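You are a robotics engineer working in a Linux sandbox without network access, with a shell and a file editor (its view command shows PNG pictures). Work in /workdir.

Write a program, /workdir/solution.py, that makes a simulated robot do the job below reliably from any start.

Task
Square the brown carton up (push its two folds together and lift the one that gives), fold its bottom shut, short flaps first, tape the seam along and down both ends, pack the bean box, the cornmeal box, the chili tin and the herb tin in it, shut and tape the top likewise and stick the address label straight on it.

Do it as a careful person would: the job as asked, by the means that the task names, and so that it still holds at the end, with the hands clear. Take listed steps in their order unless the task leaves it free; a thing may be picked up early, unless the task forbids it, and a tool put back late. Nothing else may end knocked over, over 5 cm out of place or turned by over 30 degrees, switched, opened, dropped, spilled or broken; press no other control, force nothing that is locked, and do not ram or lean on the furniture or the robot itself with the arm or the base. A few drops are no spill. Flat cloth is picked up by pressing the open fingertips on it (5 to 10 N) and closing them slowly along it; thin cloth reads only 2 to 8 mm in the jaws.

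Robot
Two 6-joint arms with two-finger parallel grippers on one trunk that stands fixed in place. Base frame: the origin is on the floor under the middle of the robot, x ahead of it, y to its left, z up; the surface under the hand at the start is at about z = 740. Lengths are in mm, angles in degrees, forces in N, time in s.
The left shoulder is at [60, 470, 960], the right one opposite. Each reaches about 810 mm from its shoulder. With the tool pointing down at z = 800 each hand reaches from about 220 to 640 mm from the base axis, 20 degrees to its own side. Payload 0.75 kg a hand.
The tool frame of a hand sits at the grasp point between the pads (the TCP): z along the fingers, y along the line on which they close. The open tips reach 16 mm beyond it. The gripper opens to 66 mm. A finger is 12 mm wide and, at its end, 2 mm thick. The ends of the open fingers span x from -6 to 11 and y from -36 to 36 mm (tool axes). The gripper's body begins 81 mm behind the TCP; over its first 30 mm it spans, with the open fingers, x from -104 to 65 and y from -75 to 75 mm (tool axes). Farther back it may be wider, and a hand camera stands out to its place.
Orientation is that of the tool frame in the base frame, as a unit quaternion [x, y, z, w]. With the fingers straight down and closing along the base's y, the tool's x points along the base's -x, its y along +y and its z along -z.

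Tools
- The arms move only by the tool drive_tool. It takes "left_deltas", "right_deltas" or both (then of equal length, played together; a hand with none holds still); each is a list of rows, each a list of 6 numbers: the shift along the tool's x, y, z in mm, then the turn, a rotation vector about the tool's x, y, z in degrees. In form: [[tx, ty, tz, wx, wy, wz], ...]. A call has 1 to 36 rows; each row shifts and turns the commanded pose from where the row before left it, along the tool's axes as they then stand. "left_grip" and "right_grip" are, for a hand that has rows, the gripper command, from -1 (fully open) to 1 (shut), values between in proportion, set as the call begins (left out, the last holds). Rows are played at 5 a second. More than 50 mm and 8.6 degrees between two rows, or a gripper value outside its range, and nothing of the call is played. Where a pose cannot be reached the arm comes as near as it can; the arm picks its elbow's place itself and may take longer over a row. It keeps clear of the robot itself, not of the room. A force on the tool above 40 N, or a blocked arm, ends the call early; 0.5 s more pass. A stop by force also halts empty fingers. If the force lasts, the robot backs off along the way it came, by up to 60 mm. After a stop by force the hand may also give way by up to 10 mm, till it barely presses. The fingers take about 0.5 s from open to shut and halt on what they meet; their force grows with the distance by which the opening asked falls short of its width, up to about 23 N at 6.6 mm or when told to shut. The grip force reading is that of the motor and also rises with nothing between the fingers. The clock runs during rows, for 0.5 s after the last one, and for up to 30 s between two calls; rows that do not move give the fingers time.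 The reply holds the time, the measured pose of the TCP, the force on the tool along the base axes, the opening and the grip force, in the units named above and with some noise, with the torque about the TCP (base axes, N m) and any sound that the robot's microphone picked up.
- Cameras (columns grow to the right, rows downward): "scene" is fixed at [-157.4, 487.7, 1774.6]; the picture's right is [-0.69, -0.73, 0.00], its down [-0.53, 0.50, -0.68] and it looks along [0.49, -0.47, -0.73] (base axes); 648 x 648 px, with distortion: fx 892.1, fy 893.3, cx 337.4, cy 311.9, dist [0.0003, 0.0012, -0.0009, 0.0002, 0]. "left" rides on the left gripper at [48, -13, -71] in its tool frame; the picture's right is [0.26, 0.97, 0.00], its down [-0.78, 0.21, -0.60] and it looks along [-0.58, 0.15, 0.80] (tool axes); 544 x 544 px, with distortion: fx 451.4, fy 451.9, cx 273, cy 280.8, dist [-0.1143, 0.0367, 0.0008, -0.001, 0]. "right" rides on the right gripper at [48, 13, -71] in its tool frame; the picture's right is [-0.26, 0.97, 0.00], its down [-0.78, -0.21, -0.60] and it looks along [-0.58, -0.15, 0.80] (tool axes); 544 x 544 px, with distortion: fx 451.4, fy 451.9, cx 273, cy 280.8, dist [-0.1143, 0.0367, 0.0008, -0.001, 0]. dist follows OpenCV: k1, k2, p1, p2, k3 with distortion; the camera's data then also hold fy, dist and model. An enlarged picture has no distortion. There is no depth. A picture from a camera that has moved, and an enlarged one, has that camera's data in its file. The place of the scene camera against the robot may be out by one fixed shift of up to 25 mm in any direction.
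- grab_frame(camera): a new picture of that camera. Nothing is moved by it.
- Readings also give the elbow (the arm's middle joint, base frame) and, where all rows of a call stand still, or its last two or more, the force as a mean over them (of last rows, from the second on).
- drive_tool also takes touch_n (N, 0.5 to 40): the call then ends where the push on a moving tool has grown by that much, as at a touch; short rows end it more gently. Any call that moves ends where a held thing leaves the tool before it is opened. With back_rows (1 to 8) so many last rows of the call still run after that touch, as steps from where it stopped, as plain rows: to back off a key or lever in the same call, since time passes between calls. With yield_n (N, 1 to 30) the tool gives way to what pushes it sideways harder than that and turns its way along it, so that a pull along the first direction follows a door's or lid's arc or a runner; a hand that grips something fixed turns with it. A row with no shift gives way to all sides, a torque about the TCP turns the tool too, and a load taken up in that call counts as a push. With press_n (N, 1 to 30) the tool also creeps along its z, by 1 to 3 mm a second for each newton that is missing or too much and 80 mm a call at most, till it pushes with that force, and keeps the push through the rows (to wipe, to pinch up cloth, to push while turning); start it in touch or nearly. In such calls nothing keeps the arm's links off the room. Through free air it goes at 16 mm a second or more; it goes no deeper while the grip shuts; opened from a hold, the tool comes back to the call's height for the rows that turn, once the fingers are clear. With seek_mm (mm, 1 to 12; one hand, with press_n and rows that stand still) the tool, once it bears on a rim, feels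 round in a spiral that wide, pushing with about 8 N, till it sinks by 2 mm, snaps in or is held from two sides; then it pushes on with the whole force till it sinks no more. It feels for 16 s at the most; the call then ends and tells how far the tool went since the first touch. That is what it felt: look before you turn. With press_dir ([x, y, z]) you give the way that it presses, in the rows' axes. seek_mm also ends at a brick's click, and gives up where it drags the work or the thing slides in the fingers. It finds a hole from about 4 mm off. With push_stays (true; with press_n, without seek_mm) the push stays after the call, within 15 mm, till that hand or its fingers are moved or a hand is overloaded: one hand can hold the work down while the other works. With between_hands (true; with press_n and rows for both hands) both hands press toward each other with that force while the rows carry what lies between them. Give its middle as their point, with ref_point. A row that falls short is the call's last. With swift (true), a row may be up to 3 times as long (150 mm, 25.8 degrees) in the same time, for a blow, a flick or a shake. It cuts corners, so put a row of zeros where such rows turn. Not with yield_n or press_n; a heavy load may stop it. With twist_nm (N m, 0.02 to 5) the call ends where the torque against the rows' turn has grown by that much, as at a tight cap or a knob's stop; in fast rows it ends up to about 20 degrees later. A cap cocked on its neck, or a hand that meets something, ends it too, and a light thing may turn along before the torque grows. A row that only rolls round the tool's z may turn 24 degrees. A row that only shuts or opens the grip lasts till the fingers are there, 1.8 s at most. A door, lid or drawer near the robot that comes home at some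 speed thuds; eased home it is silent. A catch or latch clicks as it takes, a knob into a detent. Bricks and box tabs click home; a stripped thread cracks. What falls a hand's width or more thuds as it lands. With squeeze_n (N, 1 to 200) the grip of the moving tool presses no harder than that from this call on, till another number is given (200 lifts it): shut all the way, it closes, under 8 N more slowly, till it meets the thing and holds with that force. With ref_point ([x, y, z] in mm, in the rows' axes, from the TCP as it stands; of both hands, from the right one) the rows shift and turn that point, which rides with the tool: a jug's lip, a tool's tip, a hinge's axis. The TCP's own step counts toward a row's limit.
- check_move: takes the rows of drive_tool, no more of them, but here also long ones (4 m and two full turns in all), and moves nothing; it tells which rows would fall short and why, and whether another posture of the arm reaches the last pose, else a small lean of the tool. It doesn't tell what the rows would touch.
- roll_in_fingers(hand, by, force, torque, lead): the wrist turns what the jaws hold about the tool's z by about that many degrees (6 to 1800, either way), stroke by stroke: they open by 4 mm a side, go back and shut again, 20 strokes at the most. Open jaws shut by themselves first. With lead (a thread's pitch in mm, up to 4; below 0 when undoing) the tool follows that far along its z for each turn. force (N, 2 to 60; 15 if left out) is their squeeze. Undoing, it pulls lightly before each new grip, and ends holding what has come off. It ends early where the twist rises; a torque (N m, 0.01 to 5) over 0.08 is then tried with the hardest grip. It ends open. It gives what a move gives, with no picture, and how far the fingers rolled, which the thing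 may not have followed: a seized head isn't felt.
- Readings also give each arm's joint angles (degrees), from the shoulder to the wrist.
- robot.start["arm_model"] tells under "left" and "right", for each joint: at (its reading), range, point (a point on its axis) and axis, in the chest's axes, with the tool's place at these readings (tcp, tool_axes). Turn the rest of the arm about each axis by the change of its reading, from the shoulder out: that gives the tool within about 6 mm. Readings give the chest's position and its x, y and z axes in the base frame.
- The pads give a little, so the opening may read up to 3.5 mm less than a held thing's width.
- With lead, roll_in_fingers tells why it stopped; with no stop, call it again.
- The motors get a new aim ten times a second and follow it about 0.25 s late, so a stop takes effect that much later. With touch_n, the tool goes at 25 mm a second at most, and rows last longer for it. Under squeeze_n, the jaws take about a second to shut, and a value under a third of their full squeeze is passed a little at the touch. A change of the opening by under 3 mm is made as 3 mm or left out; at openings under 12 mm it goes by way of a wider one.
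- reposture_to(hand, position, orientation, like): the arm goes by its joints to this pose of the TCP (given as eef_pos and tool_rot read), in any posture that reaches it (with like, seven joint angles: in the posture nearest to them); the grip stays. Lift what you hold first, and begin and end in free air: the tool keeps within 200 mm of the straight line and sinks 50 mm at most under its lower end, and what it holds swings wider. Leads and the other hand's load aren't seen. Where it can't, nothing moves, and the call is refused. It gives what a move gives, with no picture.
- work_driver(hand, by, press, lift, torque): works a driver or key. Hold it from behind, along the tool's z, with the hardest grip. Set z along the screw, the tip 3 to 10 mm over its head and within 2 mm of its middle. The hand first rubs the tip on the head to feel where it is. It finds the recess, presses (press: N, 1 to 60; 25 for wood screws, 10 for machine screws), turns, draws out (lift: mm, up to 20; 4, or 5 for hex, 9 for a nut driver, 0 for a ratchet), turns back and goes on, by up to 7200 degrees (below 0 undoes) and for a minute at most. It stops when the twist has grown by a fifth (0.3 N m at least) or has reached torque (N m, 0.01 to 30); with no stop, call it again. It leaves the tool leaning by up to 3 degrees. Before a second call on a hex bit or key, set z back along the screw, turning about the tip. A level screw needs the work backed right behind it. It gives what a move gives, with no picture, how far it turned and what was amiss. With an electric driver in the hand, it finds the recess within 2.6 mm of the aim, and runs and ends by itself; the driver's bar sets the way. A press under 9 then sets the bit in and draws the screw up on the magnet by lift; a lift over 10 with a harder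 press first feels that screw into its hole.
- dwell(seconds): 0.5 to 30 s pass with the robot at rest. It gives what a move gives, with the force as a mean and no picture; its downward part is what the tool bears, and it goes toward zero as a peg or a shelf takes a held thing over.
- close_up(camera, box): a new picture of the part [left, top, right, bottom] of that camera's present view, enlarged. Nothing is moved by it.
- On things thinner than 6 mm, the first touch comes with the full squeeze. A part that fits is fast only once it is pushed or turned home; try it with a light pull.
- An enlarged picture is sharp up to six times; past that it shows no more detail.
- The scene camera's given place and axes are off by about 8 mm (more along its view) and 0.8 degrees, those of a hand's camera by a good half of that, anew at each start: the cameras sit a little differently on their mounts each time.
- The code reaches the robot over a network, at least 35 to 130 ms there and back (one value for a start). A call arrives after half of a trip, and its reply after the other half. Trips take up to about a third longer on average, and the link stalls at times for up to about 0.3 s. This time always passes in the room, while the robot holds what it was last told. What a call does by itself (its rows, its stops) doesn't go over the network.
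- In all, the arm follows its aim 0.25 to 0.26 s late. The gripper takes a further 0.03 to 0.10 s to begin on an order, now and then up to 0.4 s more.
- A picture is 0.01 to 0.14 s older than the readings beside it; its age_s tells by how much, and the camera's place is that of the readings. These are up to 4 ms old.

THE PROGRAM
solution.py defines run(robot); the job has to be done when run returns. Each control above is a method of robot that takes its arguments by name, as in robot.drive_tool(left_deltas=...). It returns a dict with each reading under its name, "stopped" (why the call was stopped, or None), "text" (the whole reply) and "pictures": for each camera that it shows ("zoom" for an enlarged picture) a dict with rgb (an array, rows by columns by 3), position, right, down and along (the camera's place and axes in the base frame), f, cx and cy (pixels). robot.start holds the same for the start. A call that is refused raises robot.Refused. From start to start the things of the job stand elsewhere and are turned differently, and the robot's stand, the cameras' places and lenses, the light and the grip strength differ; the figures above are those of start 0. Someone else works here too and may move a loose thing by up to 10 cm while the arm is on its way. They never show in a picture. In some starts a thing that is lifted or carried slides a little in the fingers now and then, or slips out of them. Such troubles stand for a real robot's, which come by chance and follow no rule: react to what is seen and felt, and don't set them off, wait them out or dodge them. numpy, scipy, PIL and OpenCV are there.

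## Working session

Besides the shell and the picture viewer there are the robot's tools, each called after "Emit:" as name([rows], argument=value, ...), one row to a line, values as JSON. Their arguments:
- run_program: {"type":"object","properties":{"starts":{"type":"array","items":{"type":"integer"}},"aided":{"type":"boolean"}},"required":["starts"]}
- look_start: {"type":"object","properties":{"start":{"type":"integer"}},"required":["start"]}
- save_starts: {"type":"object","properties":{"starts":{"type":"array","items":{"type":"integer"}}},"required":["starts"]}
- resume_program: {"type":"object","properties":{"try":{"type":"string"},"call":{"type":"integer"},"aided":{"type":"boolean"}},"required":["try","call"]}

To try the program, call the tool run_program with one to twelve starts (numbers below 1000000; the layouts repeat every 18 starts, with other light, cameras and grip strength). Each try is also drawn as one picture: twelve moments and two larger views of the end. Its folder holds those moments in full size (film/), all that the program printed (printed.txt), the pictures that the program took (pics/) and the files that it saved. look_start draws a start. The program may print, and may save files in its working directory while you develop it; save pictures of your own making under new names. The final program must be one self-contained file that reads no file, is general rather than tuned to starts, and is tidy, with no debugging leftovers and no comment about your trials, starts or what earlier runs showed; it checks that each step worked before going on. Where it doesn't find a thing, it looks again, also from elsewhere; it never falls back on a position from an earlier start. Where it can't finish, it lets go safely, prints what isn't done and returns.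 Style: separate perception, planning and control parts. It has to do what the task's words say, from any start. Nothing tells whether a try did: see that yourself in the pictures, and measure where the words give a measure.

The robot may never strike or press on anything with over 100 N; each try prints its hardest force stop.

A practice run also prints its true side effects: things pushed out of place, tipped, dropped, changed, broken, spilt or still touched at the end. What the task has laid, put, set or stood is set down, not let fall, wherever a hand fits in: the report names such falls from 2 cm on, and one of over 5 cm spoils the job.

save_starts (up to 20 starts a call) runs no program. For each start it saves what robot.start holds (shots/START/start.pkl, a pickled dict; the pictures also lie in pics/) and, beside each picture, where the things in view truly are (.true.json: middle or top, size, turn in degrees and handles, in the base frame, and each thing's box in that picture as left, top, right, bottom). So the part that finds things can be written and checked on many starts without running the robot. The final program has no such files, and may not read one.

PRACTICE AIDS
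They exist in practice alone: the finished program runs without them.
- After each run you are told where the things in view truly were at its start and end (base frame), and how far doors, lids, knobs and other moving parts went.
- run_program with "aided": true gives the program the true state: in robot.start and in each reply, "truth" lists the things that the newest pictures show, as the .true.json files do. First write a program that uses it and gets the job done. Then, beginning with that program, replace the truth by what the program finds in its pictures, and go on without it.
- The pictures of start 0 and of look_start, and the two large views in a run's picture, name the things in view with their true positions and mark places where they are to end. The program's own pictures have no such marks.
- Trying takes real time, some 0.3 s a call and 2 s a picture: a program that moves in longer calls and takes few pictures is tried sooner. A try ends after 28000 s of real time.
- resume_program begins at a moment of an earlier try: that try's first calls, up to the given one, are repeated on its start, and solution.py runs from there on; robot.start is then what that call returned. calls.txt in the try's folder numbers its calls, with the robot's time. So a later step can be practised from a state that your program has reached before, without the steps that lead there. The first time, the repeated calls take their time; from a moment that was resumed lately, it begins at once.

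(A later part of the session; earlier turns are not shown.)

```bash
cd /workdir; cat parts/57_choices.py; cat parts/65_skills.py
```

```text
# ======================================================================================================================
# Planning: where the work is done
# ======================================================================================================================

Sites = namedtuple("Sites", "flat tube station")


def gap_between(blocks, others):
    balls = np.vstack([block.balls(10) for block in blocks])
    return min((other.distance(balls[:, :3]) - balls[:, 3]).min() for other in others)


def rate_squaring(spaces, flat, tube):
    """How well each part of the work goes with the carton opened on one spot, and bent and picked up at another."""
    lying = Carton.lying(tube, 90)
    runs = (("left", [fold_stop(flat, 2).moved(flat.y * 12), fold_stop(flat, 45)]),
            ("left", [fold_stop(flat.blend(tube, 0.5), 66), fold_stop(tube, 88)]),
            ("right", [fold_hook(flat, 2), fold_hook(flat, 45), fold_hook(tube, 88)]),
            ("right", [top_drag(tube, 90), top_drag(tube, 135)]),
            ("right", [(lying.pose @ flap_pinch(lying)).ahead(-back).moved(-Y * 7) for back in (0, 40)]))
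    gaps = [gap_between(shape.blocks(), spaces["left"].blocks)
            for shape in (Carton.lying(flat, 2), Carton.lying(tube, 135))]
    return vec(*gaps, *(spaces[hand].rate(poses) for hand, poses in runs))


def upright_spot(station):
    """Where the carton stands once it is turned over: it is lower then, and the gun needs more room before it."""
    return level(408, station.p[1] - 5, TABLE, -2)


def rate_station(spaces, spot):
    """How well the standing carton can be shut, taped and turned over on a spot."""
    upright = upright_spot(spot)
    top, bottom = Carton.standing(upright, 90, (0,) * 4, True), Carton.standing(spot, 90, (0,) * 4, False)
    turn = (spot.moved(Z * 60), 14, 90), (spot.moved(Z * 110), 0, 180), (upright, 0, 270), (upright, 14, 270)
    runs = [(hand, [wall_clamp(place, hand, gap, roll) for place, gap, roll in turn]) for hand in HANDS]
    for carton in (top, bottom):
        runs += [("left", [straddle(carton, -55, 0)]),
                 ("left", [flap_push(carton, LEFT, angle, 0) for angle in (0, 40, 85)]),
                 ("right", [flap_push(carton, RIGHT, angle, 0) for angle in (0, 40, 85)]),
                 ("right", [gun_at(carton, *place).pose
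                            for place in ((FAR, 140, -48), (FAR, 140, 40), (TOP, -110, 15))])]
    return min(gap_between(top.body(), spaces["left"].blocks), *(spaces[hand].rate(poses) for hand, poses in runs))


def choose_sites(spaces, found):
    """The spots for the flat carton, the lying tube and the standing carton that leave the arms most room."""
    def merit(flat, tube):
        effort = 0 if flat is found else 6 + norm(flat.p - level(395, -120, TABLE).p) / 30 + abs(flat.yaw) / 5
        return np.minimum(rate_squaring(spaces, flat, tube), 12).sum() - effort - abs(tube.p[1] + 200) / 20

    flats = [level(x, y, TABLE, yaw) for x in (370, 385, 400) for y in (-175, -150, -120, -90) for yaw in (0, -8)]
    pairs = [(flat, flat.moved(flat.y * (y - flat.p[1]))) for flat in flats + [found] * int(-13 < found.yaw < 6)
             for y in (-200, -215, -230) if y < flat.p[1] + 5]
    stations = [level(x, y, TABLE, yaw) for x in (380, 390) for y in (-145, -155, -165) for yaw in (-8, -2)]
    station = max(stations, key=lambda spot: min(rate_station(spaces, spot), 15) - abs(spot.p[1] + 155) / 20)
    return Sites(*max(pairs, key=lambda pair: merit(*pair)), station)


def clamping_spot(spaces, spot):
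    """The spot near that of the standing carton on which both hands have room to clamp it low down."""
    def merit(near):
        ratings = [spaces[hand].rate([wall_clamp(near, hand, gap, 90) for gap in (0, 14)], 12) for hand in HANDS]
        return min(ratings) - norm(near.p - spot.p) / 8

    return max((spot.moved(vec(-x, -y, 0)) for x in (0, 15, 30) for y in (0, 15, 30, 45)), key=merit)


def working_room(sites, found):
    """Blocks on the table that have to be free of goods."""
    room = [Box(found.blend(sites.flat, share), (-140, -275, 0), (140, 125, 50)) for share in np.linspace(0, 1, 4)]
    room += [Box(sites.flat, (-40, 0, 0), (40, HALF_LENGTH + 130, 50)),
             Box(sites.tube, (-140, -150, 0), (140, HALF_LENGTH + 65, 50))]
    return room + [Box(sites.station, (-160, -125, 0), (180, 125, 50)),
                   Box(sites.station, (-55, 0, 0), (75, HALF_WIDTH + 135, 50)),
                   Box(upright_spot(sites.station), (-125, 0, 0), (0, HALF_WIDTH + 160, 50))]


def free_places(scene, name, room):
    """Spots on the bare table where a box or tin stands clear of the room and of all else, the nearest first."""
    kind, now = scene.kinds[name], scene.spots[name]
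    rim = rectangle(*kind.blocks[0][1][:2], GOODS_HEIGHT / 2)[::10]
    spots = [level(x, y, TABLE, yaw) for x, y in scene.bare[scene.bare.sum(1) % 20 == 0]
             for yaw in (range(0, 180, 30) if kind.period else [0])]
    points = np.array([spot @ rim for spot in spots])
    free = cKDTree(scene.bare).query(points[..., :2])[0].max(1) < 7.5
    free &= points[..., 0].min(1) > 255
    for blocks, margin in ((room, 2), (scene.blocks((name, "table", "flat carton")), 32)):
        for block in blocks:
            free &= block.distance(points).min(1) > margin
    return sorted(itertools.compress(spots, free),
                  key=lambda spot: norm(spot.p - now.p) + abs(wrap(spot.yaw - now.yaw, 180)) / 2)


def rate_pick(space, grasp):
    return space.rate([hover(grasp), grasp.ahead(-40), grasp, grasp.moved(Z * 70)], 12)


def best_grasp(space, spot, grasps):
    """The rating of the best of some grasps of a thing on a spot, and that grasp; the earlier one of equals."""
    return max(((rate_pick(space, spot @ grasp), grasp) for grasp in grasps), key=lambda pair: pair[0])


def goods_grasps(kind, slants=(0, 12, -12, 24, -24, 36, -36, 48, -48), along=0):
    return [goods_grasp(kind, turn, slant, 20, along) for slant in slants for turn in range(0, 360, kind.period or 30)]


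def ways_to_take(spaces, kind, spot):
    """Lists of ways to lift a box or tin, as hand, skew and grasp; the surer lists first.

    A box that has no room for a hand over its middle is taken off centre, or else a little skew: it then rights itself.
    """
    centred, aside, skews = goods_grasps(kind), [], []
    if kind.blocks[0][1][0] > kind.width:
        aside = goods_grasps(kind, along=24) + goods_grasps(kind, along=-24)
        skews = [BASE.turned(axis, angle, Z * GOODS_HEIGHT / 2) for axis in (X, Z) for angle in (11, -11)]
    for choice, grasps, least in (([BASE], centred, 6), ([BASE], aside, 6), ([BASE], centred + aside, 0),
                                  (skews, centred + aside, 3), ([BASE], centred + aside, -4)):
        yield [(hand, skew, grasp) for skew in choice for grasp in grasps for hand in HANDS
               if rate_pick(spaces[hand], spot @ skew @ grasp) > least]


def plan_shift(spaces, kind, spot, places):
    """A way to lift a box or tin and the first of the places that it can be taken to; None if there is none."""
    for ways in filter(None, ways_to_take(spaces, kind, spot)):
        rolls = [spaces[hand].arm.chain.solve(spot @ skew @ grasp)[5] for hand, skew, grasp in ways]
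        places, candidates = itertools.tee(places)
        for place in candidates:
            for ((hand, skew, grasp), roll), turn in itertools.product(zip(ways, rolls),
                                                                       range(0, 360, kind.period or 90)):
                turned = place.turned(Z, turn)
                q = spaces[hand].arm.chain.solve(turned @ grasp)
                if slack(q) > 3 and abs(q[5] - roll) < 150 and rate_pick(spaces[hand], turned @ grasp) > 9:
                    return hand, skew, grasp, turned
    return None


def gun_poses(spot):
    """Tool poses on the ways to the lying gun and away with it."""
    gun = spot.moved(Z * GUN_HEIGHT)
    return ([(gun @ GUN_GRASP).ahead(-back) for back in (90, 45, 0)]
            + [(gun @ GUN_HELD).moved(Z * up) for up in (7, 40, 70, 110)])


def handy_gun_spot(chain, spot):
    """A spot of the lying gun, turned about its grip just so far that the wrist can follow the ways to it and away."""
    def turned(turn):
        return spot.turned(Z, turn, spot @ GUN_GRASP.p)

    def merit(turn):
        return min(3, *(slack(chain.solve(pose)) for pose in gun_poses(turned(turn)))) - abs(turn) / 5

    return turned(max((0, 3, -3, 6, -6, 9, -9, 12, -12), key=merit))


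def can_take_gun(space, spot):
    postures = [space.arm.chain.solve(pose) for pose in gun_poses(handy_gun_spot(space.arm.chain, spot))]
    return min(map(slack, postures)) > -2.9 and space.clearances(postures).min() > -8


def plan_gun_swing(space, spot, overturned, home):
    """Tool poses that raise the gun by its tail till it hangs, and others that lay it down at home, right side up.

    It turns in the fingers by its weight, and its roller slides on the table so that the tail stays within reach. The
    hand slants before the roller touches down, so that the gun tips the right way.
    """
    def raising(slant, sense):
        way = [gun_by_tail(spot.moved(-spot.x * raised ** 2 / 60), raised, slant * (1 - raised / 90), sense)
               for raised in range(0, 91, 15)]
        return [way[0].ahead(-70), *way, way[-1].moved(Z * 30)]

    def laying(place, slant, sense):
        way = [gun_by_tail(place.moved(Z * 3 - place.x * min(2 * raised, 60)), raised,
                           np.interp(raised, (0, 45), (slant, 20)), sense) for raised in range(75, -1, -15)]
        hanging = gun_by_tail(place.moved(Z * 30 - place.x * 135), 90, 0, sense)
        return [hanging, way[0].moved(Z * 25), *way, way[-1].ahead(-70)]

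    def best(ways):
        return max(((space.rate(way, 8), way) for way in ways), key=lambda pair: pair[0])

    places = [home.turned(Z, turn, home @ GUN_CENTRE).moved(X * ahead) for ahead in (8, 25) for turn in (0, 14, -14)]
    places = [place for place in places if can_take_gun(space, place.moved(-X * 15))] or places
    options = [(best(raising(slant, sense) for slant in (10, 0, 20, -10, 30, -20, -30)),
                best(laying(place, slant, -sense if overturned else sense)
                     for place in places for slant in (10, 0, -10)))
               for sense in (1, -1)]
    up, down = max(options, key=lambda option: min(rating for rating, _ in option))
    if min(up[0], down[0]) < -8:
        raise Trouble("the tape gun is out of reach")
    return up[1], down[1]


def choose_label_skew(chain, place):
    """How far from the side the left hand has to hold the label to reach a place with it."""
    def room(skew):
        return min(8, slack(chain.solve(label_pinch(place, skew, -17, 125))))

    return max((-15, -22, -29, -36), key=room)


def plan_peeling(chain, feeder, skew):
    """The posture that waits above the label, the tool poses to its free end and up with it, and their wrist bend."""
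    way = [label_pinch(feeder, skew, *at) for at in ((-82, 10), (-70, 0), (-48, 0), (-48, 15), (-75, 60), (-82, 90))]
    above = chain.solve(label_pinch(feeder, skew, -85, 170).turned(Z, max(-10 - skew - feeder.yaw, 0)))

    def room(bend):
        postures = np.array([chain.solve(pose, bend) for pose in way] + [above])
        return min(3, *map(slack, postures)) - 90 * (np.abs(np.diff(postures, axis=0)).max() > 130)

    if above is None or any(chain.solve(pose) is None for pose in way):
        raise Trouble("the label is out of reach")
    return above, way, max((1, -1), key=room)
# ======================================================================================================================
# Skills: perception, planning and control joined
# ======================================================================================================================

PARKED = vec(-10, -20, 120, 0, 60, 0)
OVERVIEWS = {"left": [(27, 8, 84, -20, 104, -48), (33, 16, 75, 14, 110, 20), (28, 42, 31, 26, 106, 81),
                      (46, 40, 36, 25, 109, 69), (42, 41, 37, 25, 86, 86)],
             "right": [(-37, 15, 73, 2, 113, -23), (-6, 16, 75, -3, 114, -22), (18, 21, 68, 8, 115, 5),
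                       (56, 35, 45, -24, 110, -85)]}
# Postures that differ in every joint while the camera stays on the table.
CALIBRATION_POSTURES = {
    "left": [(-6, 32, 86, 66, 98, 57), (45, 45, 30, 27, 69, 43), (21, 38, 63, 47, 76, 130), (31, -26, 157, 131, 28, 24),
             (28, 40, 31, 4, 116, -94), (93, 36, 74, -66, 94, -107), (74, 50, 55, -91, 48, -119),
             (91, -2, 123, -70, 53, -147), (78, 62, 38, -75, 84, -18), (54, 24, 105, 165, 15, -103)],
    "right": [(27, 47, 65, 67, 76, 55), (39, 46, 30, 28, 103, 19), (75, 54, 48, -52, 101, 59),
              (76, 7, 148, -91, 80, 23), (66, 58, 43, -76, 107, -62), (74, 15, 128, -100, 54, -158),
              (87, 48, 47, -57, 79, -160), (-30, 10, 127, 66, 63, -116), (-17, 19, 125, 79, 72, -83),
              (17, -25, 136, 86, 20, 47)]}
# Where each kind of thing is sought: the middle of a square and half its side.
SEARCH = {**dict.fromkeys(GOODS, (level(450, 100, TABLE), 330)), "label": (level(500, 120, TABLE), 220),
          "tape gun": (level(540, -580, TABLE), 240), "flat carton": (level(400, -160, TABLE), 250)}


class Worker:
    """Moves about the scene, looks at it and carries small things."""

    def __init__(self, robot):
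        self.hands, self.scene = Hands(robot), Scene()
        self.arms = self.hands.arms
        self.casts = dict.fromkeys(HANDS, np.zeros(2))

    def space(self, hand, without=(), opening=None):
        return Space(self.arms[hand], self.scene.blocks(without), self.arms[OTHER[hand]], opening)

    def spaces(self, without=(), more=()):
        """The room of each arm while the other one is out of its way."""
        return {hand: Space(self.arms[hand], [*self.scene.blocks(without), *more], opening=GRASP_OPENING)
                for hand in HANDS}

    def travel(self, hand, goal, opening=None, without=()):
        """Goes round all that is in the way to a tool pose or a posture."""
        arm = self.arms[hand]
        q = arm.chain.solve(goal) if isinstance(goal, Pose) else goal
        if slack(q) < -1:
            raise Trouble(f"a pose is out of the {hand} arm's reach")
        if arm.adrift:
            self.hands.anchor(hand)
        way, arm.trim = self.space(hand, without, opening).route(q), np.zeros(6)
        self.hands.move({hand: way}, step=40, turn=7.5, opening=None if opening is None else {hand: opening})
        if self.hands.pose(hand).gap(arm.aim)[0] > 25:
            self.hands.anchor(hand)

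    def park(self, *hands):
        for hand in hands:
            if np.abs(self.arms[hand].q - PARKED).max() > 5:
                self.travel(hand, PARKED)

    def back_off(self, hand):
        """Draws a hand out of whatever it is at, the way that leaves it most room."""
        arm, pose = self.arms[hand], self.hands.pose(hand)
        space = self.space(hand, [arm.load.name] if arm.load else [])
        if space.clearances(self.hands.joints(hand))[0] < Space.MARGIN:
            ways = [[pose.ahead(-back * share).moved(Z * rise * share) for share in (0.3, 0.6, 1)]
                    for back, rise in ((70, 0), (50, 60), (0, 110))]
            postures = [[arm.chain.solve(step, np.sign(arm.q[4])) for step in way] for way in ways]
            rooms = [space.clearances(way).sum() if min(map(slack, way)) > -3 else -np.inf for way in postures]
            self.hands.move({hand: ways[np.argmax(rooms)]}, step=12)

    def snap(self, hand):
        picture = self.hands.robot.grab_frame(camera=hand)["pictures"][hand]
        view = View(picture, hand, self.hands.joints_read(hand), self.hands.opening(hand))
        view.cast = self.casts[hand]
        view.place(self.hands.pose(hand), self.arms[hand].mount)
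        other = self.arms[OTHER[hand]]
        centres, radii = other.chain.balls(self.hands.joints(other.hand), other.tool_balls())
        view.hide(centres[0], radii)
        return view

    def look(self, hand, target, azimuth, tilt, distance):
        """A view of a point from about one direction, in the handiest posture that has room."""
        arm, space, options = self.arms[hand], self.space(hand, opening=FULL_OPENING), []
        for cost, pose in gazes(hand, target, azimuth, tilt, distance):
            q = arm.chain.solve(pose)
            if slack(q) > 4:
                options.append((cost + norm((q - arm.q) * (1, 1, 1, 0.5, 0.5, 0.4)) / 4, q))
        for _, q in sorted(options, key=lambda option: option[0]):
            if space.clearances(q)[0] > Space.MARGIN:
                self.travel(hand, q, FULL_OPENING)
                return self.snap(hand)
        raise Trouble(f"the {hand} hand has no room to look from")

    def tour(self, postures):
        """Views from each hand's postures, one hand after the other, but for those too near the carton."""
        views, carton = [], self.scene.carton
        for hand in HANDS:
            self.park(OTHER[hand])
            space = None if carton is None else Space(self.arms[hand], carton.blocks(), opening=FULL_OPENING)
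            for q in postures[hand]:
                if space is None or space.clearances(q)[0] > 30:
                    self.travel(hand, vec(*q), FULL_OPENING)
                    views.append(self.snap(hand))
        return views

    def survey(self):
        """Calibrates arms and cameras on the marks of the scene, and finds all the things."""
        views = self.tour({hand: OVERVIEWS[hand] + CALIBRATION_POSTURES[hand] for hand in HANDS})
        self.park("right")
        errors, marks = calibrate(views)
        tops = marks[np.abs(marks[:, 2] - TABLE - GOODS_HEIGHT - 1) < 9, 2]
        rise = Z * (np.median(tops) - TABLE - GOODS_HEIGHT if len(tops) > 10 else 0)
        for hand, arm in self.arms.items():
            arm.q, arm.chain.shoulder = arm.q - arm.offsets + errors[hand][0], arm.nominal.shoulder - rise
            arm.offsets, arm.mount = errors[hand]
            own = [view for view in views if view.hand == hand]
            self.casts[hand] = np.median([np.median(view.chroma()[view.open > 0], 0) for view in own], 0)
            for view in own:
                view.cast = self.casts[hand]
                view.place(arm.chain.pose(view.joints + arm.offsets), arm.mount)
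        for name, kind in self.scene.kinds.items():
            self.scene.spots[name] = find(views, kind, *SEARCH[name]) or self.seek(name)
        self.scene.fixed = [find_leaflet(marks - rise)]
        self.scene.bare = bare_places(views, self.scene.spots["flat carton"])

    def seek(self, name):
        """Looks the table over for a thing; gives its spot."""
        for postures in (OVERVIEWS, CALIBRATION_POSTURES):
            found = find_strayed(self.tour(postures), name, *SEARCH[name])
            if found is not None:
                self.scene.spots[name], self.scene.kinds[name] = found
                return self.scene.spots[name]
        raise Trouble(f"the {name} is not to be seen")

    def relocate(self, hand, name):
        """Finds a thing that is not where it was last seen; a second view shows what the fingers hid in the first."""
        spots, kinds, views = self.scene.spots, self.scene.kinds, []
        middle = np.mean([points.mean(0) for _, _, points in kinds[name].marks], 0)
        for azimuth in (-45, -110):
            views.append(self.look(hand, spots[name] @ middle, azimuth * SIDE[hand], 12, 400))
            found = find_strayed(views, name, spots[name], 150 + 2 * norm(middle[:2]))
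            spots[name], kinds[name] = found or (spots[name], kinds[name])
        if found is None:
            self.seek(name)

    def verify(self, view, name):
        """Corrects a thing's spot from a near view; raises Trouble where it has been moved."""
        kind, last = self.scene.kinds[name], self.scene.spots[name]
        spot = find([view], kind, last, 40, 25)
        if spot is None or norm(spot.p - last.p) > 25 or abs(wrap(spot.yaw - last.yaw)) > 14:
            self.relocate(view.hand, name)
            raise Trouble(f"the {name} was not where it had been")
        self.scene.spots[name] = spot
        return spot

    def reach_round(self, hand, pose):
        """Takes the open fingers round a thing, a little to that side where one lands on it. Gives the pose."""
        hands = self.hands
        for _ in range(4):
            hands.move({hand: pose}, step=12)
            lever = -hands.moment(hand) @ pose.x
            if abs(lever) < 0.2 or (pose.p - hands.pose(hand).p) @ pose.z < 4:
                return pose
            hands.move({hand: pose.ahead(-35)})
            pose = pose.moved(4.5 * np.sign(lever) * pose.y)
            hands.move({hand: pose.ahead(-35)})
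        raise Trouble("the fingers do not get round it")

    def grasp(self, hand, load, *forces):
        """Shuts a hand on a thing with one force after the other. It counts as held even if that is cut short."""
        try:
            for force in forces:
                self.hands.grip(hand, 0, squeeze_n=force)
        finally:
            self.arms[hand].load, self.arms[hand].opening = load, self.scene.kinds[load.name].width

    def pick(self, hand, name, grasp, skew=BASE):
        """Lifts a box or tin off the table; grasp is the tool's pose in its frame once it is held."""
        body = blocks_of(self.scene.kinds[name], grasp.inv())[0]
        self.travel(hand, hover(self.scene.spots[name] @ skew @ grasp), FULL_OPENING)
        pose = self.verify(self.snap(hand), name) @ skew @ grasp
        self.hands.move({hand: pose.ahead(-40)}, opening={hand: GRASP_OPENING if skew is BASE else FULL_OPENING})
        self.hands.settle(hand)
        pose = self.reach_round(hand, pose)
        self.grasp(hand, Load(name, grasp, body.balls(), 1.2, body.pose.p), 12)
        self.hands.move({hand: [pose.moved(Z * 15), pose.moved(Z * 70)]}, step=15)
        self.check_hold(hand)

    def check_hold(self, hand):
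        """Where a hand has lost its load, finds that again and raises Trouble."""
        arm = self.arms[hand]
        name, held = arm.load.name, self.hands.pose(hand) @ arm.load.grasp.inv()
        if not -8 < self.hands.opening(hand) - self.scene.kinds[name].width < 6:
            arm.load, self.scene.spots[name] = None, level(*held.p[:2], TABLE, held.yaw)
            self.hands.grip(hand, FULL_OPENING)
            self.relocate(hand, name)
            raise Trouble(f"the {name} is not in the hand")

    def set_down(self, hand, place):
        name, pose = self.arms[hand].load.name, place @ self.arms[hand].load.grasp
        self.travel(hand, pose.moved(Z * 70), without=[name])
        self.check_hold(hand)
        self.hands.move({hand: pose.moved(Z * 12)}, step=20)
        self.hands.move({hand: pose}, step=5)
        self.arms[hand].load, self.scene.spots[name] = None, place
        self.hands.grip(hand, GRASP_OPENING)
        self.hands.move({hand: [pose.ahead(-40), hover(pose)]})

    def shift(self, name, places):
        """Takes a box or tin to one of the places; False if no hand can."""
        plan = plan_shift(self.spaces([name]), self.scene.kinds[name], self.scene.spots[name], places)
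        if plan is None:
            return False
        hand, skew, grasp, place = plan
        self.park(OTHER[hand])
        self.pick(hand, name, grasp, skew)
        self.set_down(hand, place)
        return True

    def bring(self, name, space, grasps, room):
        """Takes a box or tin out of a room to where the arm of a space can get it, if need be in two moves."""
        def places(arm_space, choice, blocks):
            return (place for place in free_places(self.scene, name, blocks)
                    if best_grasp(arm_space, place, choice)[0] > 9)

        if self.shift(name, places(space, grasps, room)):
            return True
        left, plumb = self.spaces([name])["left"], goods_grasps(self.scene.kinds[name], [0])
        flat = blocks_of(FLAT, self.scene.spots["flat carton"]) if "flat carton" in self.scene.spots else []
        flat = [Box(block.pose, -block.half - 25, block.half + 25) for block in flat]
        return (best_grasp(left, self.scene.spots[name], plumb)[0] <= 6 and self.shift(name, places(left, plumb, flat))
                and self.shift(name, places(space, grasps, room)))
```

```bash
cd /workdir; cat parts/70_job.py
```

```text
# ======================================================================================================================
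# The job
# ======================================================================================================================

# From where the standing carton is looked at, in this order: hand, azimuth, tilt and distance.
VIEWPOINTS = [("left", -60, 55, 400), ("right", 150, 12, 350), ("right", 75, 66, 380), ("left", -80, 30, 380),
              ("right", 40, 45, 420), ("left", -35, 45, 420)]
# From where the tape on each face is looked at, and by how much it differs from the card at the least.
TAPE_VIEWPOINTS = {TOP: [("right", 150, 12, 350), ("right", 100, 42, 300), ("left", -80, 42, 300),
                         ("right", 60, 20, 300)],
                   FAR: [("right", 135, 45, 280), ("right", 170, 25, 280)],
                   NEAR: [("right", 45, 45, 280), ("left", -45, 45, 300)]}
TAPE_CONTRAST = 0.12
# The walls warm the light inside the carton by about this much.
INSIDE_CAST = vec(0.22, 0)
# Held by one end, the label comes to lie turned to the left of the hand's line by about this much.
LABEL_TURN = 2.0


class Job(Worker):
    """The steps of the job, each of which checks its own outcome."""

    RETRIES = 11

    def __init__(self, robot):
        super().__init__(robot)
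        self.sites = self.lying = self.holding = self.gun_home = self.label_skew = None
        self.hook_rise, self.squeeze_torque, self.label_laid = -0.7, 7.6, False

    def attempt(self, step):
        """Does a step; after trouble it frees the hands, looks at the carton again and does what is left of it."""
        for retry in range(self.RETRIES + 1):
            try:
                if retry:
                    self.recover()
                return step()
            except Trouble:
                if retry == self.RETRIES:
                    raise

    def free_hands(self):
        """Draws both hands back from the work and puts down what they carry, but for a peeled label."""
        for hand in ("right", "left"):
            if self.arms[hand].load is None and 0.5 < self.hands.opening(hand) < 8:
                self.hands.grip(hand, 30)
            if hand == "left":
                self.let_up()
            self.back_off(hand)
        for hand, arm in self.arms.items():
            if arm.load is not None and arm.load.name != "label":
                self.check_hold(hand)
                if arm.load.name in GOODS:
                    self.set_down(hand, self.scene.spots[arm.load.name])
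                else:
                    self.put_gun_back()

    def recover(self):
        self.free_hands()
        if self.scene.carton is not None and self.scene.carton.pose.z[2] > 0.5:
            self.sight_carton([hand for hand in HANDS if self.arms[hand].load is None])

    def give_up(self):
        """Leaves the work with the hands empty and clear, as far as they can be got so."""
        for act in (self.free_hands, self.free_hands, self.finish):
            with contextlib.suppress(Trouble):
                act()

    def seek(self, name):
        self.let_up()
        return super().seek(name)

    def stands_in(self, name, room):
        return gap_between(self.scene.blocks_of(name), room) < -8

    def make_room(self):
        """Chooses where to work, and moves the goods that stand there or could not be fetched past the carton."""
        spots, kinds = self.scene.spots, self.scene.kinds
        self.sites = choose_sites(self.spaces([*GOODS, "flat carton", "table"]), spots["flat carton"])
        room = working_room(self.sites, spots["flat carton"])
        carton = Carton.standing(upright_spot(self.sites.station), 90, (0, -28, 0, -28), True).blocks()

        def later(name):
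            return self.spaces([name, "flat carton"], carton)["left"]

        for _ in range(2 * len(GOODS)):
            hindering = [name for name in GOODS if self.stands_in(name, room)]
            remote = [name for name in GOODS if best_grasp(later(name), spots[name], goods_grasps(kinds[name]))[0] < 6]
            if not any(self.bring(name, later(name), goods_grasps(kinds[name], (0, 12, -12)), room)
                       for name in hindering + remote):
                break
        if hindering:
            raise Trouble("the goods could not be put aside")

    def sight_flat(self):
        def solids(values):
            return Carton.lying(level(*values[:2], TABLE, values[2]), 2).solids()

        last = self.scene.spots["flat carton"]
        self.park("left")
        view = self.look("right", last @ vec(0, -HALF_WIDTH, 0), 30, 12, 420)
        spot = find([view], FLAT, last, 130, 45) or self.seek("flat carton")
        (x, y, yaw), _, _ = fit_outline([view], "brown", solids, (*spot.p[:2], spot.yaw), (8, 8, 3), (9, 6, 4, 3))
        self.scene.spots["flat carton"] = level(x, y, TABLE, yaw)
        return self.scene.spots["flat carton"]

    def place_flat(self):
        """Drags the flat carton, one end at a time, to where both hands reach its folds; gives its spot."""
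        goal = self.sites.flat
        for _ in range(8):
            spot = self.sight_flat()
            misses = {along: norm(goal @ (Y * along) - spot @ (Y * along)) for along in (70, -220)}
            if max(misses.values()) < 14:
                return spot
            along = 70 if misses[70] > 14 else -220
            space = self.space("right", ["flat carton", "table"], 0)
            ways = [[flat_drag(spot.blend(goal, share), along, turn) for share in (0, 0.5, 1)]
                    for turn in range(0, 360, 30)]
            way = max(ways, key=lambda poses: space.rate(poses) - abs(self.arms["right"].chain.solve(poses[0])[5]) / 50)
            self.travel("right", way[0].moved(Z * 40), 0)
            self.hands.move({"right": way[0].moved(Z * 3)}, step=12)
            self.hands.move({"right": way[:1] * 5 + way[1:]}, step=10, press_n=6)
            self.hands.withdraw("right", Z * 50)
        raise Trouble("the flat carton could not be drawn into place")

    def sight_tube(self, spot):
        """Finds the lying carton, however far it is open; gives its spot and its corner's angle."""
        def build(values):
            return Carton.lying(level(*values[:2], TABLE, values[2]), values[3])

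        starts = [(spot.p[0], spot.p[1] + shift, spot.yaw, corner)
                  for corner in range(2, 136, 22) for shift in (-50, 0, 50, 100)]
        views, middle = [], spot @ vec(-30, 0, 75)
        for round_ in range(2):
            views += [self.look("right", middle, 40 + 40 * round_, 35, 400),
                      self.look("left", middle, -55 - 25 * round_, 45, 420)]
            values = find_carton(views, build, starts, (16, 16, 5, 10))
            if values is not None:
                self.scene.spots.pop("flat carton", None)
                self.scene.carton, self.lying = build(values), level(*values[:2], TABLE, values[2])
                return self.lying, max(values[3], 2)
        raise Trouble("the carton is not to be made out")

    def lift_fold(self, spot, corner):
        """Pushes the folds together and lifts the right one.

        That takes a hook at just the fold's height: lower, the carton comes up flat; higher, the hook slips over it.
        """
        hands, rise = self.hands, self.hook_rise
        outward = {hand: spot.y * SIDE[hand] for hand in HANDS}
        starts = {"left": fold_stop(spot, corner).moved(outward["left"] * 8),
                  "right": fold_hook(spot, corner).moved(outward["right"] * 8 + Z * rise)}

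        def squeeze(stages):
            hands.move({"left": [pressing(fold_stop(spot, angle), force * outward["right"] - 3 * Z)
                                 for angle, force in stages],
                        "right": [pressing(fold_hook(spot, angle).moved(Z * rise * (angle < 20)),
                                           force * outward["left"]) for angle, force in stages]}, step=7)

        for hand, opening in (("right", FULL_OPENING), ("left", 0)):
            self.travel(hand, starts[hand].ahead(-50), opening)
        hands.move({hand: starts[hand].moved(Z * 6) for hand in HANDS}, step=12)
        hands.move({"left": pressing(starts["left"], -3 * Z), "right": starts["right"]}, step=4)
        hands.settle("right")
        most = squeeze_limit(spot, self.squeeze_torque)
        stages = (2.1, 12), (4, 0.9 * most), (10, most), (20, 16), (32, 9), (45, 5)
        squeeze([(corner, 3)] + [stage for stage in stages if stage[0] > corner])
        view = self.snap("right")
        if max((corner, 45), key=lambda angle: likeness([view], "brown", Carton.lying(spot, angle).solids())) < 45:
            span = norm(hands.pose("left") @ FINGERTIP - hands.pose("right") @ (FINGERTIP - Y * FULL_OPENING / 2))
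            if span > 2 * (HALF_LENGTH + HALF_WIDTH) - 10:
                self.hook_rise, self.squeeze_torque = rise + 2, 8.8
                squeeze([(20, 3), (corner, 0)])
            else:
                self.hook_rise = rise - 2.5
            hands.move({hand: self.hands.pose(hand).moved(outward[hand] * 10).ahead(-50) for hand in HANDS})
            raise Trouble("the fold did not give")

    def bend_over(self, spot, corner):
        """Opens the carton on, and bends it so far past square that it springs back to square; gives its spot."""
        hands, tube = self.hands, spot.moved(spot.y * ((self.sites.tube.p - spot.p) @ spot.y))
        stages = [(spot.blend(tube, share), corner + (90 - corner) * share) for share in np.linspace(0.1, 1, 10)]
        hands.move({"left": [pressing(fold_stop(*stage).moved(Z * 3), -4 * spot.y) for stage in stages],
                    "right": [pressing(fold_hook(*stage), 4 * spot.y) for stage in stages]}, step=12)
        hands.move({"right": pressing(top_drag(tube, 90), 4 * spot.y - 18 * Z)}, step=5, turn=3)
        away = fold_stop(tube, 90).ahead(-30)
        hands.move({"left": [away, away.moved(tube.y * 110 + Z * 130)]})
        hands.move({"right": [pressing(top_drag(tube, angle), np.interp(angle, (100, 135), (-18, -7)) * Z + 3 * spot.y)
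                              for angle in np.linspace(94, 135, 10)]}, step=8)
        hands.call("dwell", seconds=8)
        hands.move({"right": [pressing(top_drag(tube, angle), -4 * Z) for angle in np.linspace(130, 105, 6)]
                    + [top_drag(tube, 100).moved(Z * 50)]}, step=12)
        return tube

    def square(self):
        spot, corner = (None, 2) if self.lying is None else self.sight_tube(self.lying)
        if corner < 6:
            self.scene.spots.setdefault("flat carton", spot)
            self.scene.carton = None
            spot = self.lying = self.place_flat()
        if corner < 80:
            self.lift_fold(spot, corner)
            self.lying = self.bend_over(spot, max(corner, 45))
            self.scene.carton = Carton.lying(self.lying, 90)
            if self.sight_tube(self.lying)[1] < 80:
                raise Trouble("the carton would not stay square")

    def stand(self):
        """Takes the tube by a short flap and stands it on the station, bottom up."""
        hands, tube = self.hands, self.scene.carton
        if tube.pose.z[2] < 0.5:
            goal, pinch = Carton.standing(self.sites.station, tube.corner, (0, 0, 0, 0), False), flap_pinch(tube)
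            self.park("left")
            self.travel("right", (tube.pose @ pinch).ahead(-40), 40)
            hands.move({"right": tube.pose @ pinch}, step=12)
            if not 0.5 < hands.grip("right", 0, squeeze_n=200) < 7:
                hands.move({"right": (tube.pose @ pinch).ahead(-40)}, opening={"right": 40})
                self.sight_tube(self.lying)
                raise Trouble("the flap is not in the hand")
            hands.move({"right": [frame @ pinch for frame in turning_up(tube, goal)]}, step=20)
            self.scene.carton = goal
            hands.move({"right": goal.pose @ pinch}, step=6)
            hands.grip("right", 30)
            hands.move({"right": (goal.pose @ pinch).ahead(-50)}, step=15)
        self.sight_carton()

    def sight_carton(self, hands=HANDS):
        """Finds the standing carton again: where it is, how square it is and how its flaps stand.

        Bottom up it stands on its long flaps, on which it can sway aside till the short ones touch the table.
        """
        known = self.scene.carton

        def build(values):
            lower = known.lower if known.upright else (0, values[8], 0, -values[8])
            return Carton(level(*values[:2], known.pose.p[2], values[2]), values[3], values[4:8], lower)

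        def values_of(carton):
            sway = [] if known.upright else carton.lower[LEFT]
            return np.r_[carton.pose.p[:2], carton.pose.yaw, carton.corner, carton.upper, sway]

        guesses = [known] + [known.with_flaps({side: angle}) for side in range(4) for angle in (0, 45)]
        guesses += [known.with_flaps({LEFT: 53, RIGHT: 53})]
        guesses += [known.swayed(angle) for angle in (-17, 17) if not known.upright]
        spread, views = (12, 12, 4, 3, 12, 12, 12, 12, 6)[:len(values_of(known))], []
        for hand, *viewpoint in (entry for entry in VIEWPOINTS if entry[0] in hands):
            views.append(self.look(hand, known.pose.p - Z * 25, *viewpoint))
            if len(views) == 3:
                guesses += [known.moved(vec(x, y, 0)) for x in (-60, 0, 60) for y in (-60, 0, 60)]
            values = find_carton(views, build, list(map(values_of, guesses)), spread) if len(views) > 1 else None
            if values is not None:
                self.scene.carton = build(values)
                return self.scene.carton
        raise Trouble("the carton is not to be made out")

    def fold_short(self, side):
        """Bends a short flap so far in that it stays nearly shut."""
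        hands, carton = self.hands, self.scene.carton
        farthest = 131 if carton.upright else 138

        def pull(angle, depth):
            return flap_pull(carton, side, angle, 1, 1 if side == FAR else -1, depth, 46 if side == FAR else 42)

        first = max(carton.upper[side] - 4, -10)
        self.travel("right", pull(first, -35), 0)
        hands.move({"right": [pull(angle, np.interp(angle, (first, first + 3, 30, 60), (0, 8, 6, 2)))
                              for angle in np.r_[first, np.linspace(first + 3, farthest, 24)]]}, step=10)
        hands.call("dwell", seconds=6)
        hands.move({"right": [pull(122, 0), pull(108, 0), pull(108, -130)]})
        self.scene.carton = carton.with_flaps({side: 78})

    def fold_shorts(self):
        for side in (FAR, NEAR):
            if self.scene.carton.upper[side] < 65:
                self.park("left")
                self.fold_short(side)
                if self.sight_carton().upper[side] < 65:
                    raise Trouble("a short flap did not stay in")

    def fold_longs(self):
        """Folds the long flaps over the short ones, which the right hand holds down till the first one covers them.

        Ends with the left hand holding both shut.
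< truncated lines 283-444 >
...the seam from a place on; the left hand makes way once half of it holds the flaps.

        drag is the push along the seam that the gun is rocked by. Where the tape stops coming off, the carton may have
        swayed under the load: the gun starts again aside. False if that does not help.
        """
        hands, top = self.hands, ROLLER + CARD / 2
        for aside in (0, -14, 14):
            aim, way = carton.moved(carton.pose.y * aside), np.r_[first, first, np.arange(first, -HALF_LENGTH - 3, -6)]
            if first > -8:
                self.hold_down(carton, -55, 12)
            else:
                self.let_up()
            self.travel("right", gun_at(aim, TOP, first, top + 34).pose)
            hands.move({"right": gun_at(aim, TOP, first, top + 10)}, step=10)
            for along, (bare, _) in zip(way, self.roll(aim, TOP, [(x, top) for x in way], (-drag, -13.5))):
                if bare > 2.2 * TAPE_STRETCH or along + bare < TAPE_STRETCH - HALF_LENGTH - 3:
                    break
                if along < -8 and bare < TAPE_STRETCH:
                    self.let_up()
            hands.move({"right": gun_at(aim, TOP, along, top + 26)}, step=10)
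            if bare < 2.2 * TAPE_STRETCH:
                return True
            first = min(first, along + bare + TAPE_STRETCH)
        return False

    def turn_wrist(self, pose):
        """Takes the gun through the straight wrist to a pose that needs the wrist bent the other way."""
        arm, bend = self.arms["right"], np.sign(self.arms["right"].q[4])
        way = arm.chain.turn_over(arm.q, arm.chain.solve(pose, -bend), GUN_HELD.inv().p)
        before, after = ([q for q in way if q[4] * sign > 6] for sign in (bend, -bend))
        self.hands.move({"right": [arm.q, *before]}, step=15)
        self.hands.cross("right", after[0])
        self.hands.move({"right": after}, step=15)

    def tape_near_end(self, carton):
        """Sets the roller well under the rim, rolls it up there and then down the near wall, and draws the gun away
        till the tape parts.
        """
        hands, touch = self.hands, -HALF_LENGTH - CARD - ROLLER
        self.let_up()
        self.travel("right", gun_at(carton, TOP, touch, 45).pose)
        self.turn_wrist(gun_at(carton, NEAR, touch - 14, 24).pose)
        self.hold_down(carton, 5)
        hands.move({"right": gun_at(carton, NEAR, touch - 14, -28)}, step=10)
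        hands.move({"right": gun_at(carton, NEAR, touch, -28, (2, 0))}, step=5, hold=1)
        way = np.r_[-26, -20, -14, -9, -5, -3, np.arange(-8, -44, -5)]
        for height, (_, ahead) in zip(way, self.roll(carton, NEAR, [(touch, z) for z in way], (6.8, -0.5))):
            if ahead > 11:
                break
        hands.move({"right": gun_at(carton, NEAR, touch - 10, height + 6)}, step=6, turn=2)
        hands.move({"right": [gun_at(carton, NEAR, touch - 14, 20), gun_at(carton, NEAR, touch - 20, 110)]}, step=15)
        self.let_up()

    def sight_tape(self):
        """For each face, the stretches of the seam that have no tape."""
        carton, bare = self.scene.carton, {}
        for face, viewpoints in TAPE_VIEWPOINTS.items():
            stretches = carton.stretches(face)
            contrasts = np.full(len(stretches), np.nan)
            for hand, *viewpoint in viewpoints:
                unseen = [stretch.p for stretch, contrast in zip(stretches, contrasts) if not contrast > TAPE_CONTRAST]
                if unseen:
                    view = self.look(hand, np.mean(unseen, 0), *viewpoint)
                    contrasts = np.fmax(contrasts, [tape_contrast(view, stretch)
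                                                    for stretch in align(view, carton).stretches(face)])
            bare[face] = [stretch for stretch, contrast in zip(stretches, contrasts) if not contrast > TAPE_CONTRAST]
        return bare

    def tape(self):
        """Tapes the seam and both ends, and goes over what is still bare with a fresh hold on the gun.

        The near end is always come to along the top, on which the gun rights itself in the fingers.
        """
        bare = {face: self.scene.carton.stretches(face) for face in (FAR, TOP, NEAR)}
        for round_ in range(3):
            if self.holding is not None and round_:
                self.sight_carton(["right"])
            elif self.holding is None:
                if min(self.sight_carton().upper[[LEFT, RIGHT]]) < 70:
                    self.fold_longs()
                    bare[TOP] = self.scene.carton.stretches(TOP)
                else:
                    bare = self.sight_tape()
            if not any(bare.values()):
                return
            carton, laid, drag = self.scene.carton, True, 0.5
            self.take_gun()
            if bare[FAR]:
                self.tape_far_end(carton)
                bare[FAR], drag = [], 3.2
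            if bare[TOP] or bare[NEAR]:
                along = max([-50] + [(carton.pose.inv() @ stretch.p)[0] for stretch in bare[TOP]])
                laid = self.tape_top(carton, min(along + TAPE_STRETCH, HALF_LENGTH - 10 - 3.5 * drag), drag)
            if bare[NEAR] and laid:
                self.tape_near_end(carton)
            self.put_gun_back()
            if laid:
                self.let_up()
        raise Trouble("the tape did not take")

    def flip(self):
        """Clamps the carton between both hands' fingertips and turns it over in the air.

        It swings ahead by its weight and friction drags it on past upright, so the hands roll too far and then back.
        The clamping force bends the arms forward, so they aim a little short.
        """
        hands, carton = self.hands, self.scene.carton
        if carton.upright:
            return
        found, goal = level(*carton.pose.p[:2], TABLE, carton.pose.yaw), upright_spot(self.sites.station)
        first, last = clamping_spot(self.spaces(["carton"]), found), goal.moved(-X * 8).turned(Z, 2.2)

        def clamp(*stages):
            return {hand: [wall_clamp(spot.moved(Z * rise), hand, gap, roll) for spot, rise, gap, roll in stages]
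                    for hand in HANDS}

        for hand, (pose,) in clamp((found, 75, 35, 90)).items():
            self.travel(hand, pose, 0)
        hands.move(clamp((found, 60, 14, 90)), step=15)
        hands.settle(*HANDS)
        if norm(first.p - found.p) > 1:
            hands.move(clamp((found, 60, -7, 90), (found, 68, -7, 90), (first, 68, -7, 90), (first, 60, -7, 90),
                             (first, 60, 14, 90)), step=5)
            self.scene.carton = Carton.standing(first, carton.corner, carton.upper, False)
        hands.move(clamp((first, 0, 14, 90)), step=15)
        hands.settle(*HANDS)
        hands.move(clamp((first, 0, -8, 90)), step=5, hold=2)
        hands.move(clamp(*((first.blend(last, turn / 225), min(60 + turn, 110), -8, 90 + turn)
                           for turn in range(0, 226, 15)),
                         *((last, 60 + turn, -8, 270 + turn) for turn in (30, 15, 0))), step=15)
        self.scene.carton = Carton.standing(goal, 180 - carton.corner, carton.lower, True)
        hands.move(clamp((last, 15, -8, 270)), step=12)
        hands.move(clamp((last, -2, -8, 270)), step=5, hold=2)
        hands.move(clamp((last, 0, 14, 270)), step=10)
        hands.move(clamp((last, 60, 18, 270), (last, 110, 60, 270)))
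        self.sight_carton()

    def bend_longs(self, sense, farthest):
        """Bends both long flaps at once, so that the carton stays put: outward (sense -1) or back in (1)."""
        hands, carton, sides = self.hands, self.scene.carton, {"left": LEFT, "right": RIGHT}

        def touch(hand, angle, depth):
            pose = flap_pull(carton, sides[hand], angle, sense, -sense * SIDE[hand], 0, 46 if sense < 0 else -35)
            return pose.moved(-Z * depth if sense < 0 else -Y * SIDE[hand] * depth)

        starts = {hand: sense * carton.upper[side] for hand, side in sides.items()}
        for hand in HANDS:
            self.travel(hand, touch(hand, starts[hand], -35), 0)
        hands.move({hand: [touch(hand, angle, 3) for angle in np.linspace(starts[hand], farthest, 12)]
                    for hand in HANDS}, step=8, hold=2)
        hands.move({hand: [touch(hand, angle, -10) for angle in (farthest - 15, farthest - 30)]
                    + [touch(hand, farthest - 30, -10).moved(Z * 60)] for hand in HANDS}, step=15)
        self.scene.carton = carton.with_flaps(dict.fromkeys(sides.values(), sense * (farthest - 27)))
        self.sight_carton()

    def spread(self):
        if max(self.scene.carton.upper[[LEFT, RIGHT]]) > -18:
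            self.bend_longs(-1, 63)
        if max(self.scene.carton.upper[[LEFT, RIGHT]]) > -18:
            raise Trouble("the long flaps did not stay spread")

    def unspread(self):
        if min(self.scene.carton.upper[[LEFT, RIGHT]]) < -12:
            self.bend_longs(1, 12)
        if min(self.scene.carton.upper[[LEFT, RIGHT]]) < -12:
            raise Trouble("the long flaps did not stay upright")

    def fetch(self, name):
        """Gets a box or tin into the right hand's reach, putting aside others that hinder that; gives the grasp."""
        spots, grasps = self.scene.spots, packing_grasps(self.scene.kinds[name])
        room = [Box(self.scene.carton.pose, (-170, 0, -WALL), (60, HALF_WIDTH + 210, 0)),
                Box(spots[name], (-170, -90, 0), (170, 90, 50))]
        others = [other for other in GOODS if other != name and other in spots and self.stands_in(other, room)]
        for other in [None, *others]:
            if other:
                self.shift(other, free_places(self.scene, other, room))
            space = self.spaces([name])["right"]
            if best_grasp(space, spots[name], grasps)[0] > 5 or self.bring(name, space, grasps, []):
                return best_grasp(space, spots[name], grasps)[1]
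        raise Trouble(f"the {name} cannot be brought to the right hand")

    def pack(self, name):
        """Sets a box or tin into the carton with the right hand."""
        hands, grasp, width = self.hands, self.fetch(name), self.scene.kinds[name].width
        self.park("left")
        self.pick("right", name, grasp)
        pose = packing_pose(self.scene.carton, name, width, grasp)
        self.travel("right", pose.moved(Z * 190), without=[name])
        self.check_hold("right")
        hands.settle("right")
        hands.move({"right": pose.moved(Z * 15)}, step=20)
        hands.move({"right": pose}, step=5)
        self.arms["right"].load = None
        del self.scene.spots[name]
        hands.grip("right", width + 8)
        hands.move({"right": [pose.ahead(-20), pose.ahead(-20).moved(Z * 170)]}, step=20)

    def pack_all(self):
        for name in GOODS:
            if name in self.scene.spots:
                self.pack(name)
        carton, missing = self.sight_carton(), list(GOODS)
        floor = level(*carton.pose.p[:2], TABLE + 2 * CARD, carton.pose.yaw)
        for azimuth in (150, 30, 270):
            if missing:
                view = self.look("right", floor.p, azimuth, 6, 380)
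                view.cast = view.cast + INSIDE_CAST
                missing = [name for name in missing if match([view], self.scene.kinds[name], floor, 95)[1] < 0.42]
        for name in missing:
            self.seek(name)
        if missing:
            raise Trouble(f"the {missing[0]} is not in the carton")

    def peel_label(self):
        """The left hand peels the label off its feeder, if need be with its wrist bent backward."""
        hands, arm = self.hands, self.arms["left"]
        self.park("right")
        view = self.look("left", self.scene.spots["label"].p + Z * LABEL_HEIGHT, -20, 20, 280)
        above, way, bend = plan_peeling(arm.chain, self.verify(view, "label").moved(Z * LABEL_HEIGHT), self.label_skew)
        self.travel("left", way[0] if bend > 0 else above, 20)
        if bend < 0:
            hands.cross("left", arm.chain.solve(way[-1], bend))
            hands.move({"left": way[0]}, step=15)
        hands.move({"left": way[1:3]}, step=6)
        hands.settle("left")
        self.grasp("left", Load("label", BASE, np.array([[0, 0, 50, 40]]), 0, Z * 50), 200)
        hands.move({"left": way[3:] + [above] * (bend > 0)}, step=12)
        if bend < 0:
            hands.cross("left", above)

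    def bring_label(self, place):
        """Takes the label over a place, and sees that it hangs in the hand."""
        self.travel("left", label_pinch(place, self.label_skew, -17, 125))
        hanging = Box(place @ Pose((-17, 0, 125), rot(Y, 47)), (35, -25, -1), (90, 25, 1))
        for azimuth in (120, 75):
            view = self.look("right", hanging.pose.p, azimuth, 35, 300)
            if np.median(view.sample(view.tint("bright"), view.project(hanging.balls()[:, :3]))) > 0.7:
                return
        self.arms["left"].load = None
        raise Trouble("the label is not in the hand")

    def lay_label(self, place):
        """The left hand lets the label down on a place, where the right one tacks it."""
        def pinch(along, height):
            return label_pinch(place, self.label_skew, along, height)

        hands = self.hands
        self.travel("right", dab(place, 50, 70).moved(-Y * 130), 0)
        hands.move({"left": pinch(-17, 100)}, step=10)
        hands.settle("left")
        hands.move({"left": [pinch(*at) for at in ((-17, 80), (-17, 66), (-27, 45), (-38, 22), (-42, 13))]}, step=5)
        hands.move({"right": [dab(place, 30, 40).moved(-Y * 20), dab(place, 30, 14)]})
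        hands.move({"right": pressing(dab(place, 30, 0), -6 * Z)}, step=4, hold=2)
        self.arms["left"].load, self.label_laid = None, True
        hands.grip("left", 10)
        hands.move({"left": pinch(-70, 16)}, step=5)
        hands.move({"left": pinch(-110, 70).moved(Y * 100)})

    def label(self):
        """Sticks the label on the left flap, over the tape's edge, and dabs it down all along."""
        place = self.scene.carton.pose @ Pose((0, 30, CARD / 2))
        if self.label_laid:
            self.travel("right", dab(place, 30, 50), 0)
        else:
            if self.arms["left"].load is None:
                self.label_skew = choose_label_skew(self.arms["left"].chain, place)
                self.peel_label()
            aim = place.turned(Z, -LABEL_TURN)
            self.bring_label(aim)
            self.lay_label(aim)
        way = [dab(place, 30, 18)]
        for along in (10, -15, -45, 45):
            way += [dab(place, along, 18), *[pressing(dab(place, along, 0), -6 * Z)] * 3, dab(place, along, 18)]
        self.hands.move({"right": way}, step=8)
        for azimuth in (90, 150):
            spot = find([self.look("right", place.p, azimuth, 15, 330)], STUCK_LABEL, place, 40, 30)
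            if spot is not None and abs(wrap(spot.yaw - place.yaw, 180)) < 8:
                return
        raise Trouble("the label does not lie straight on the carton")

    def finish(self):
        self.park(*HANDS)
```

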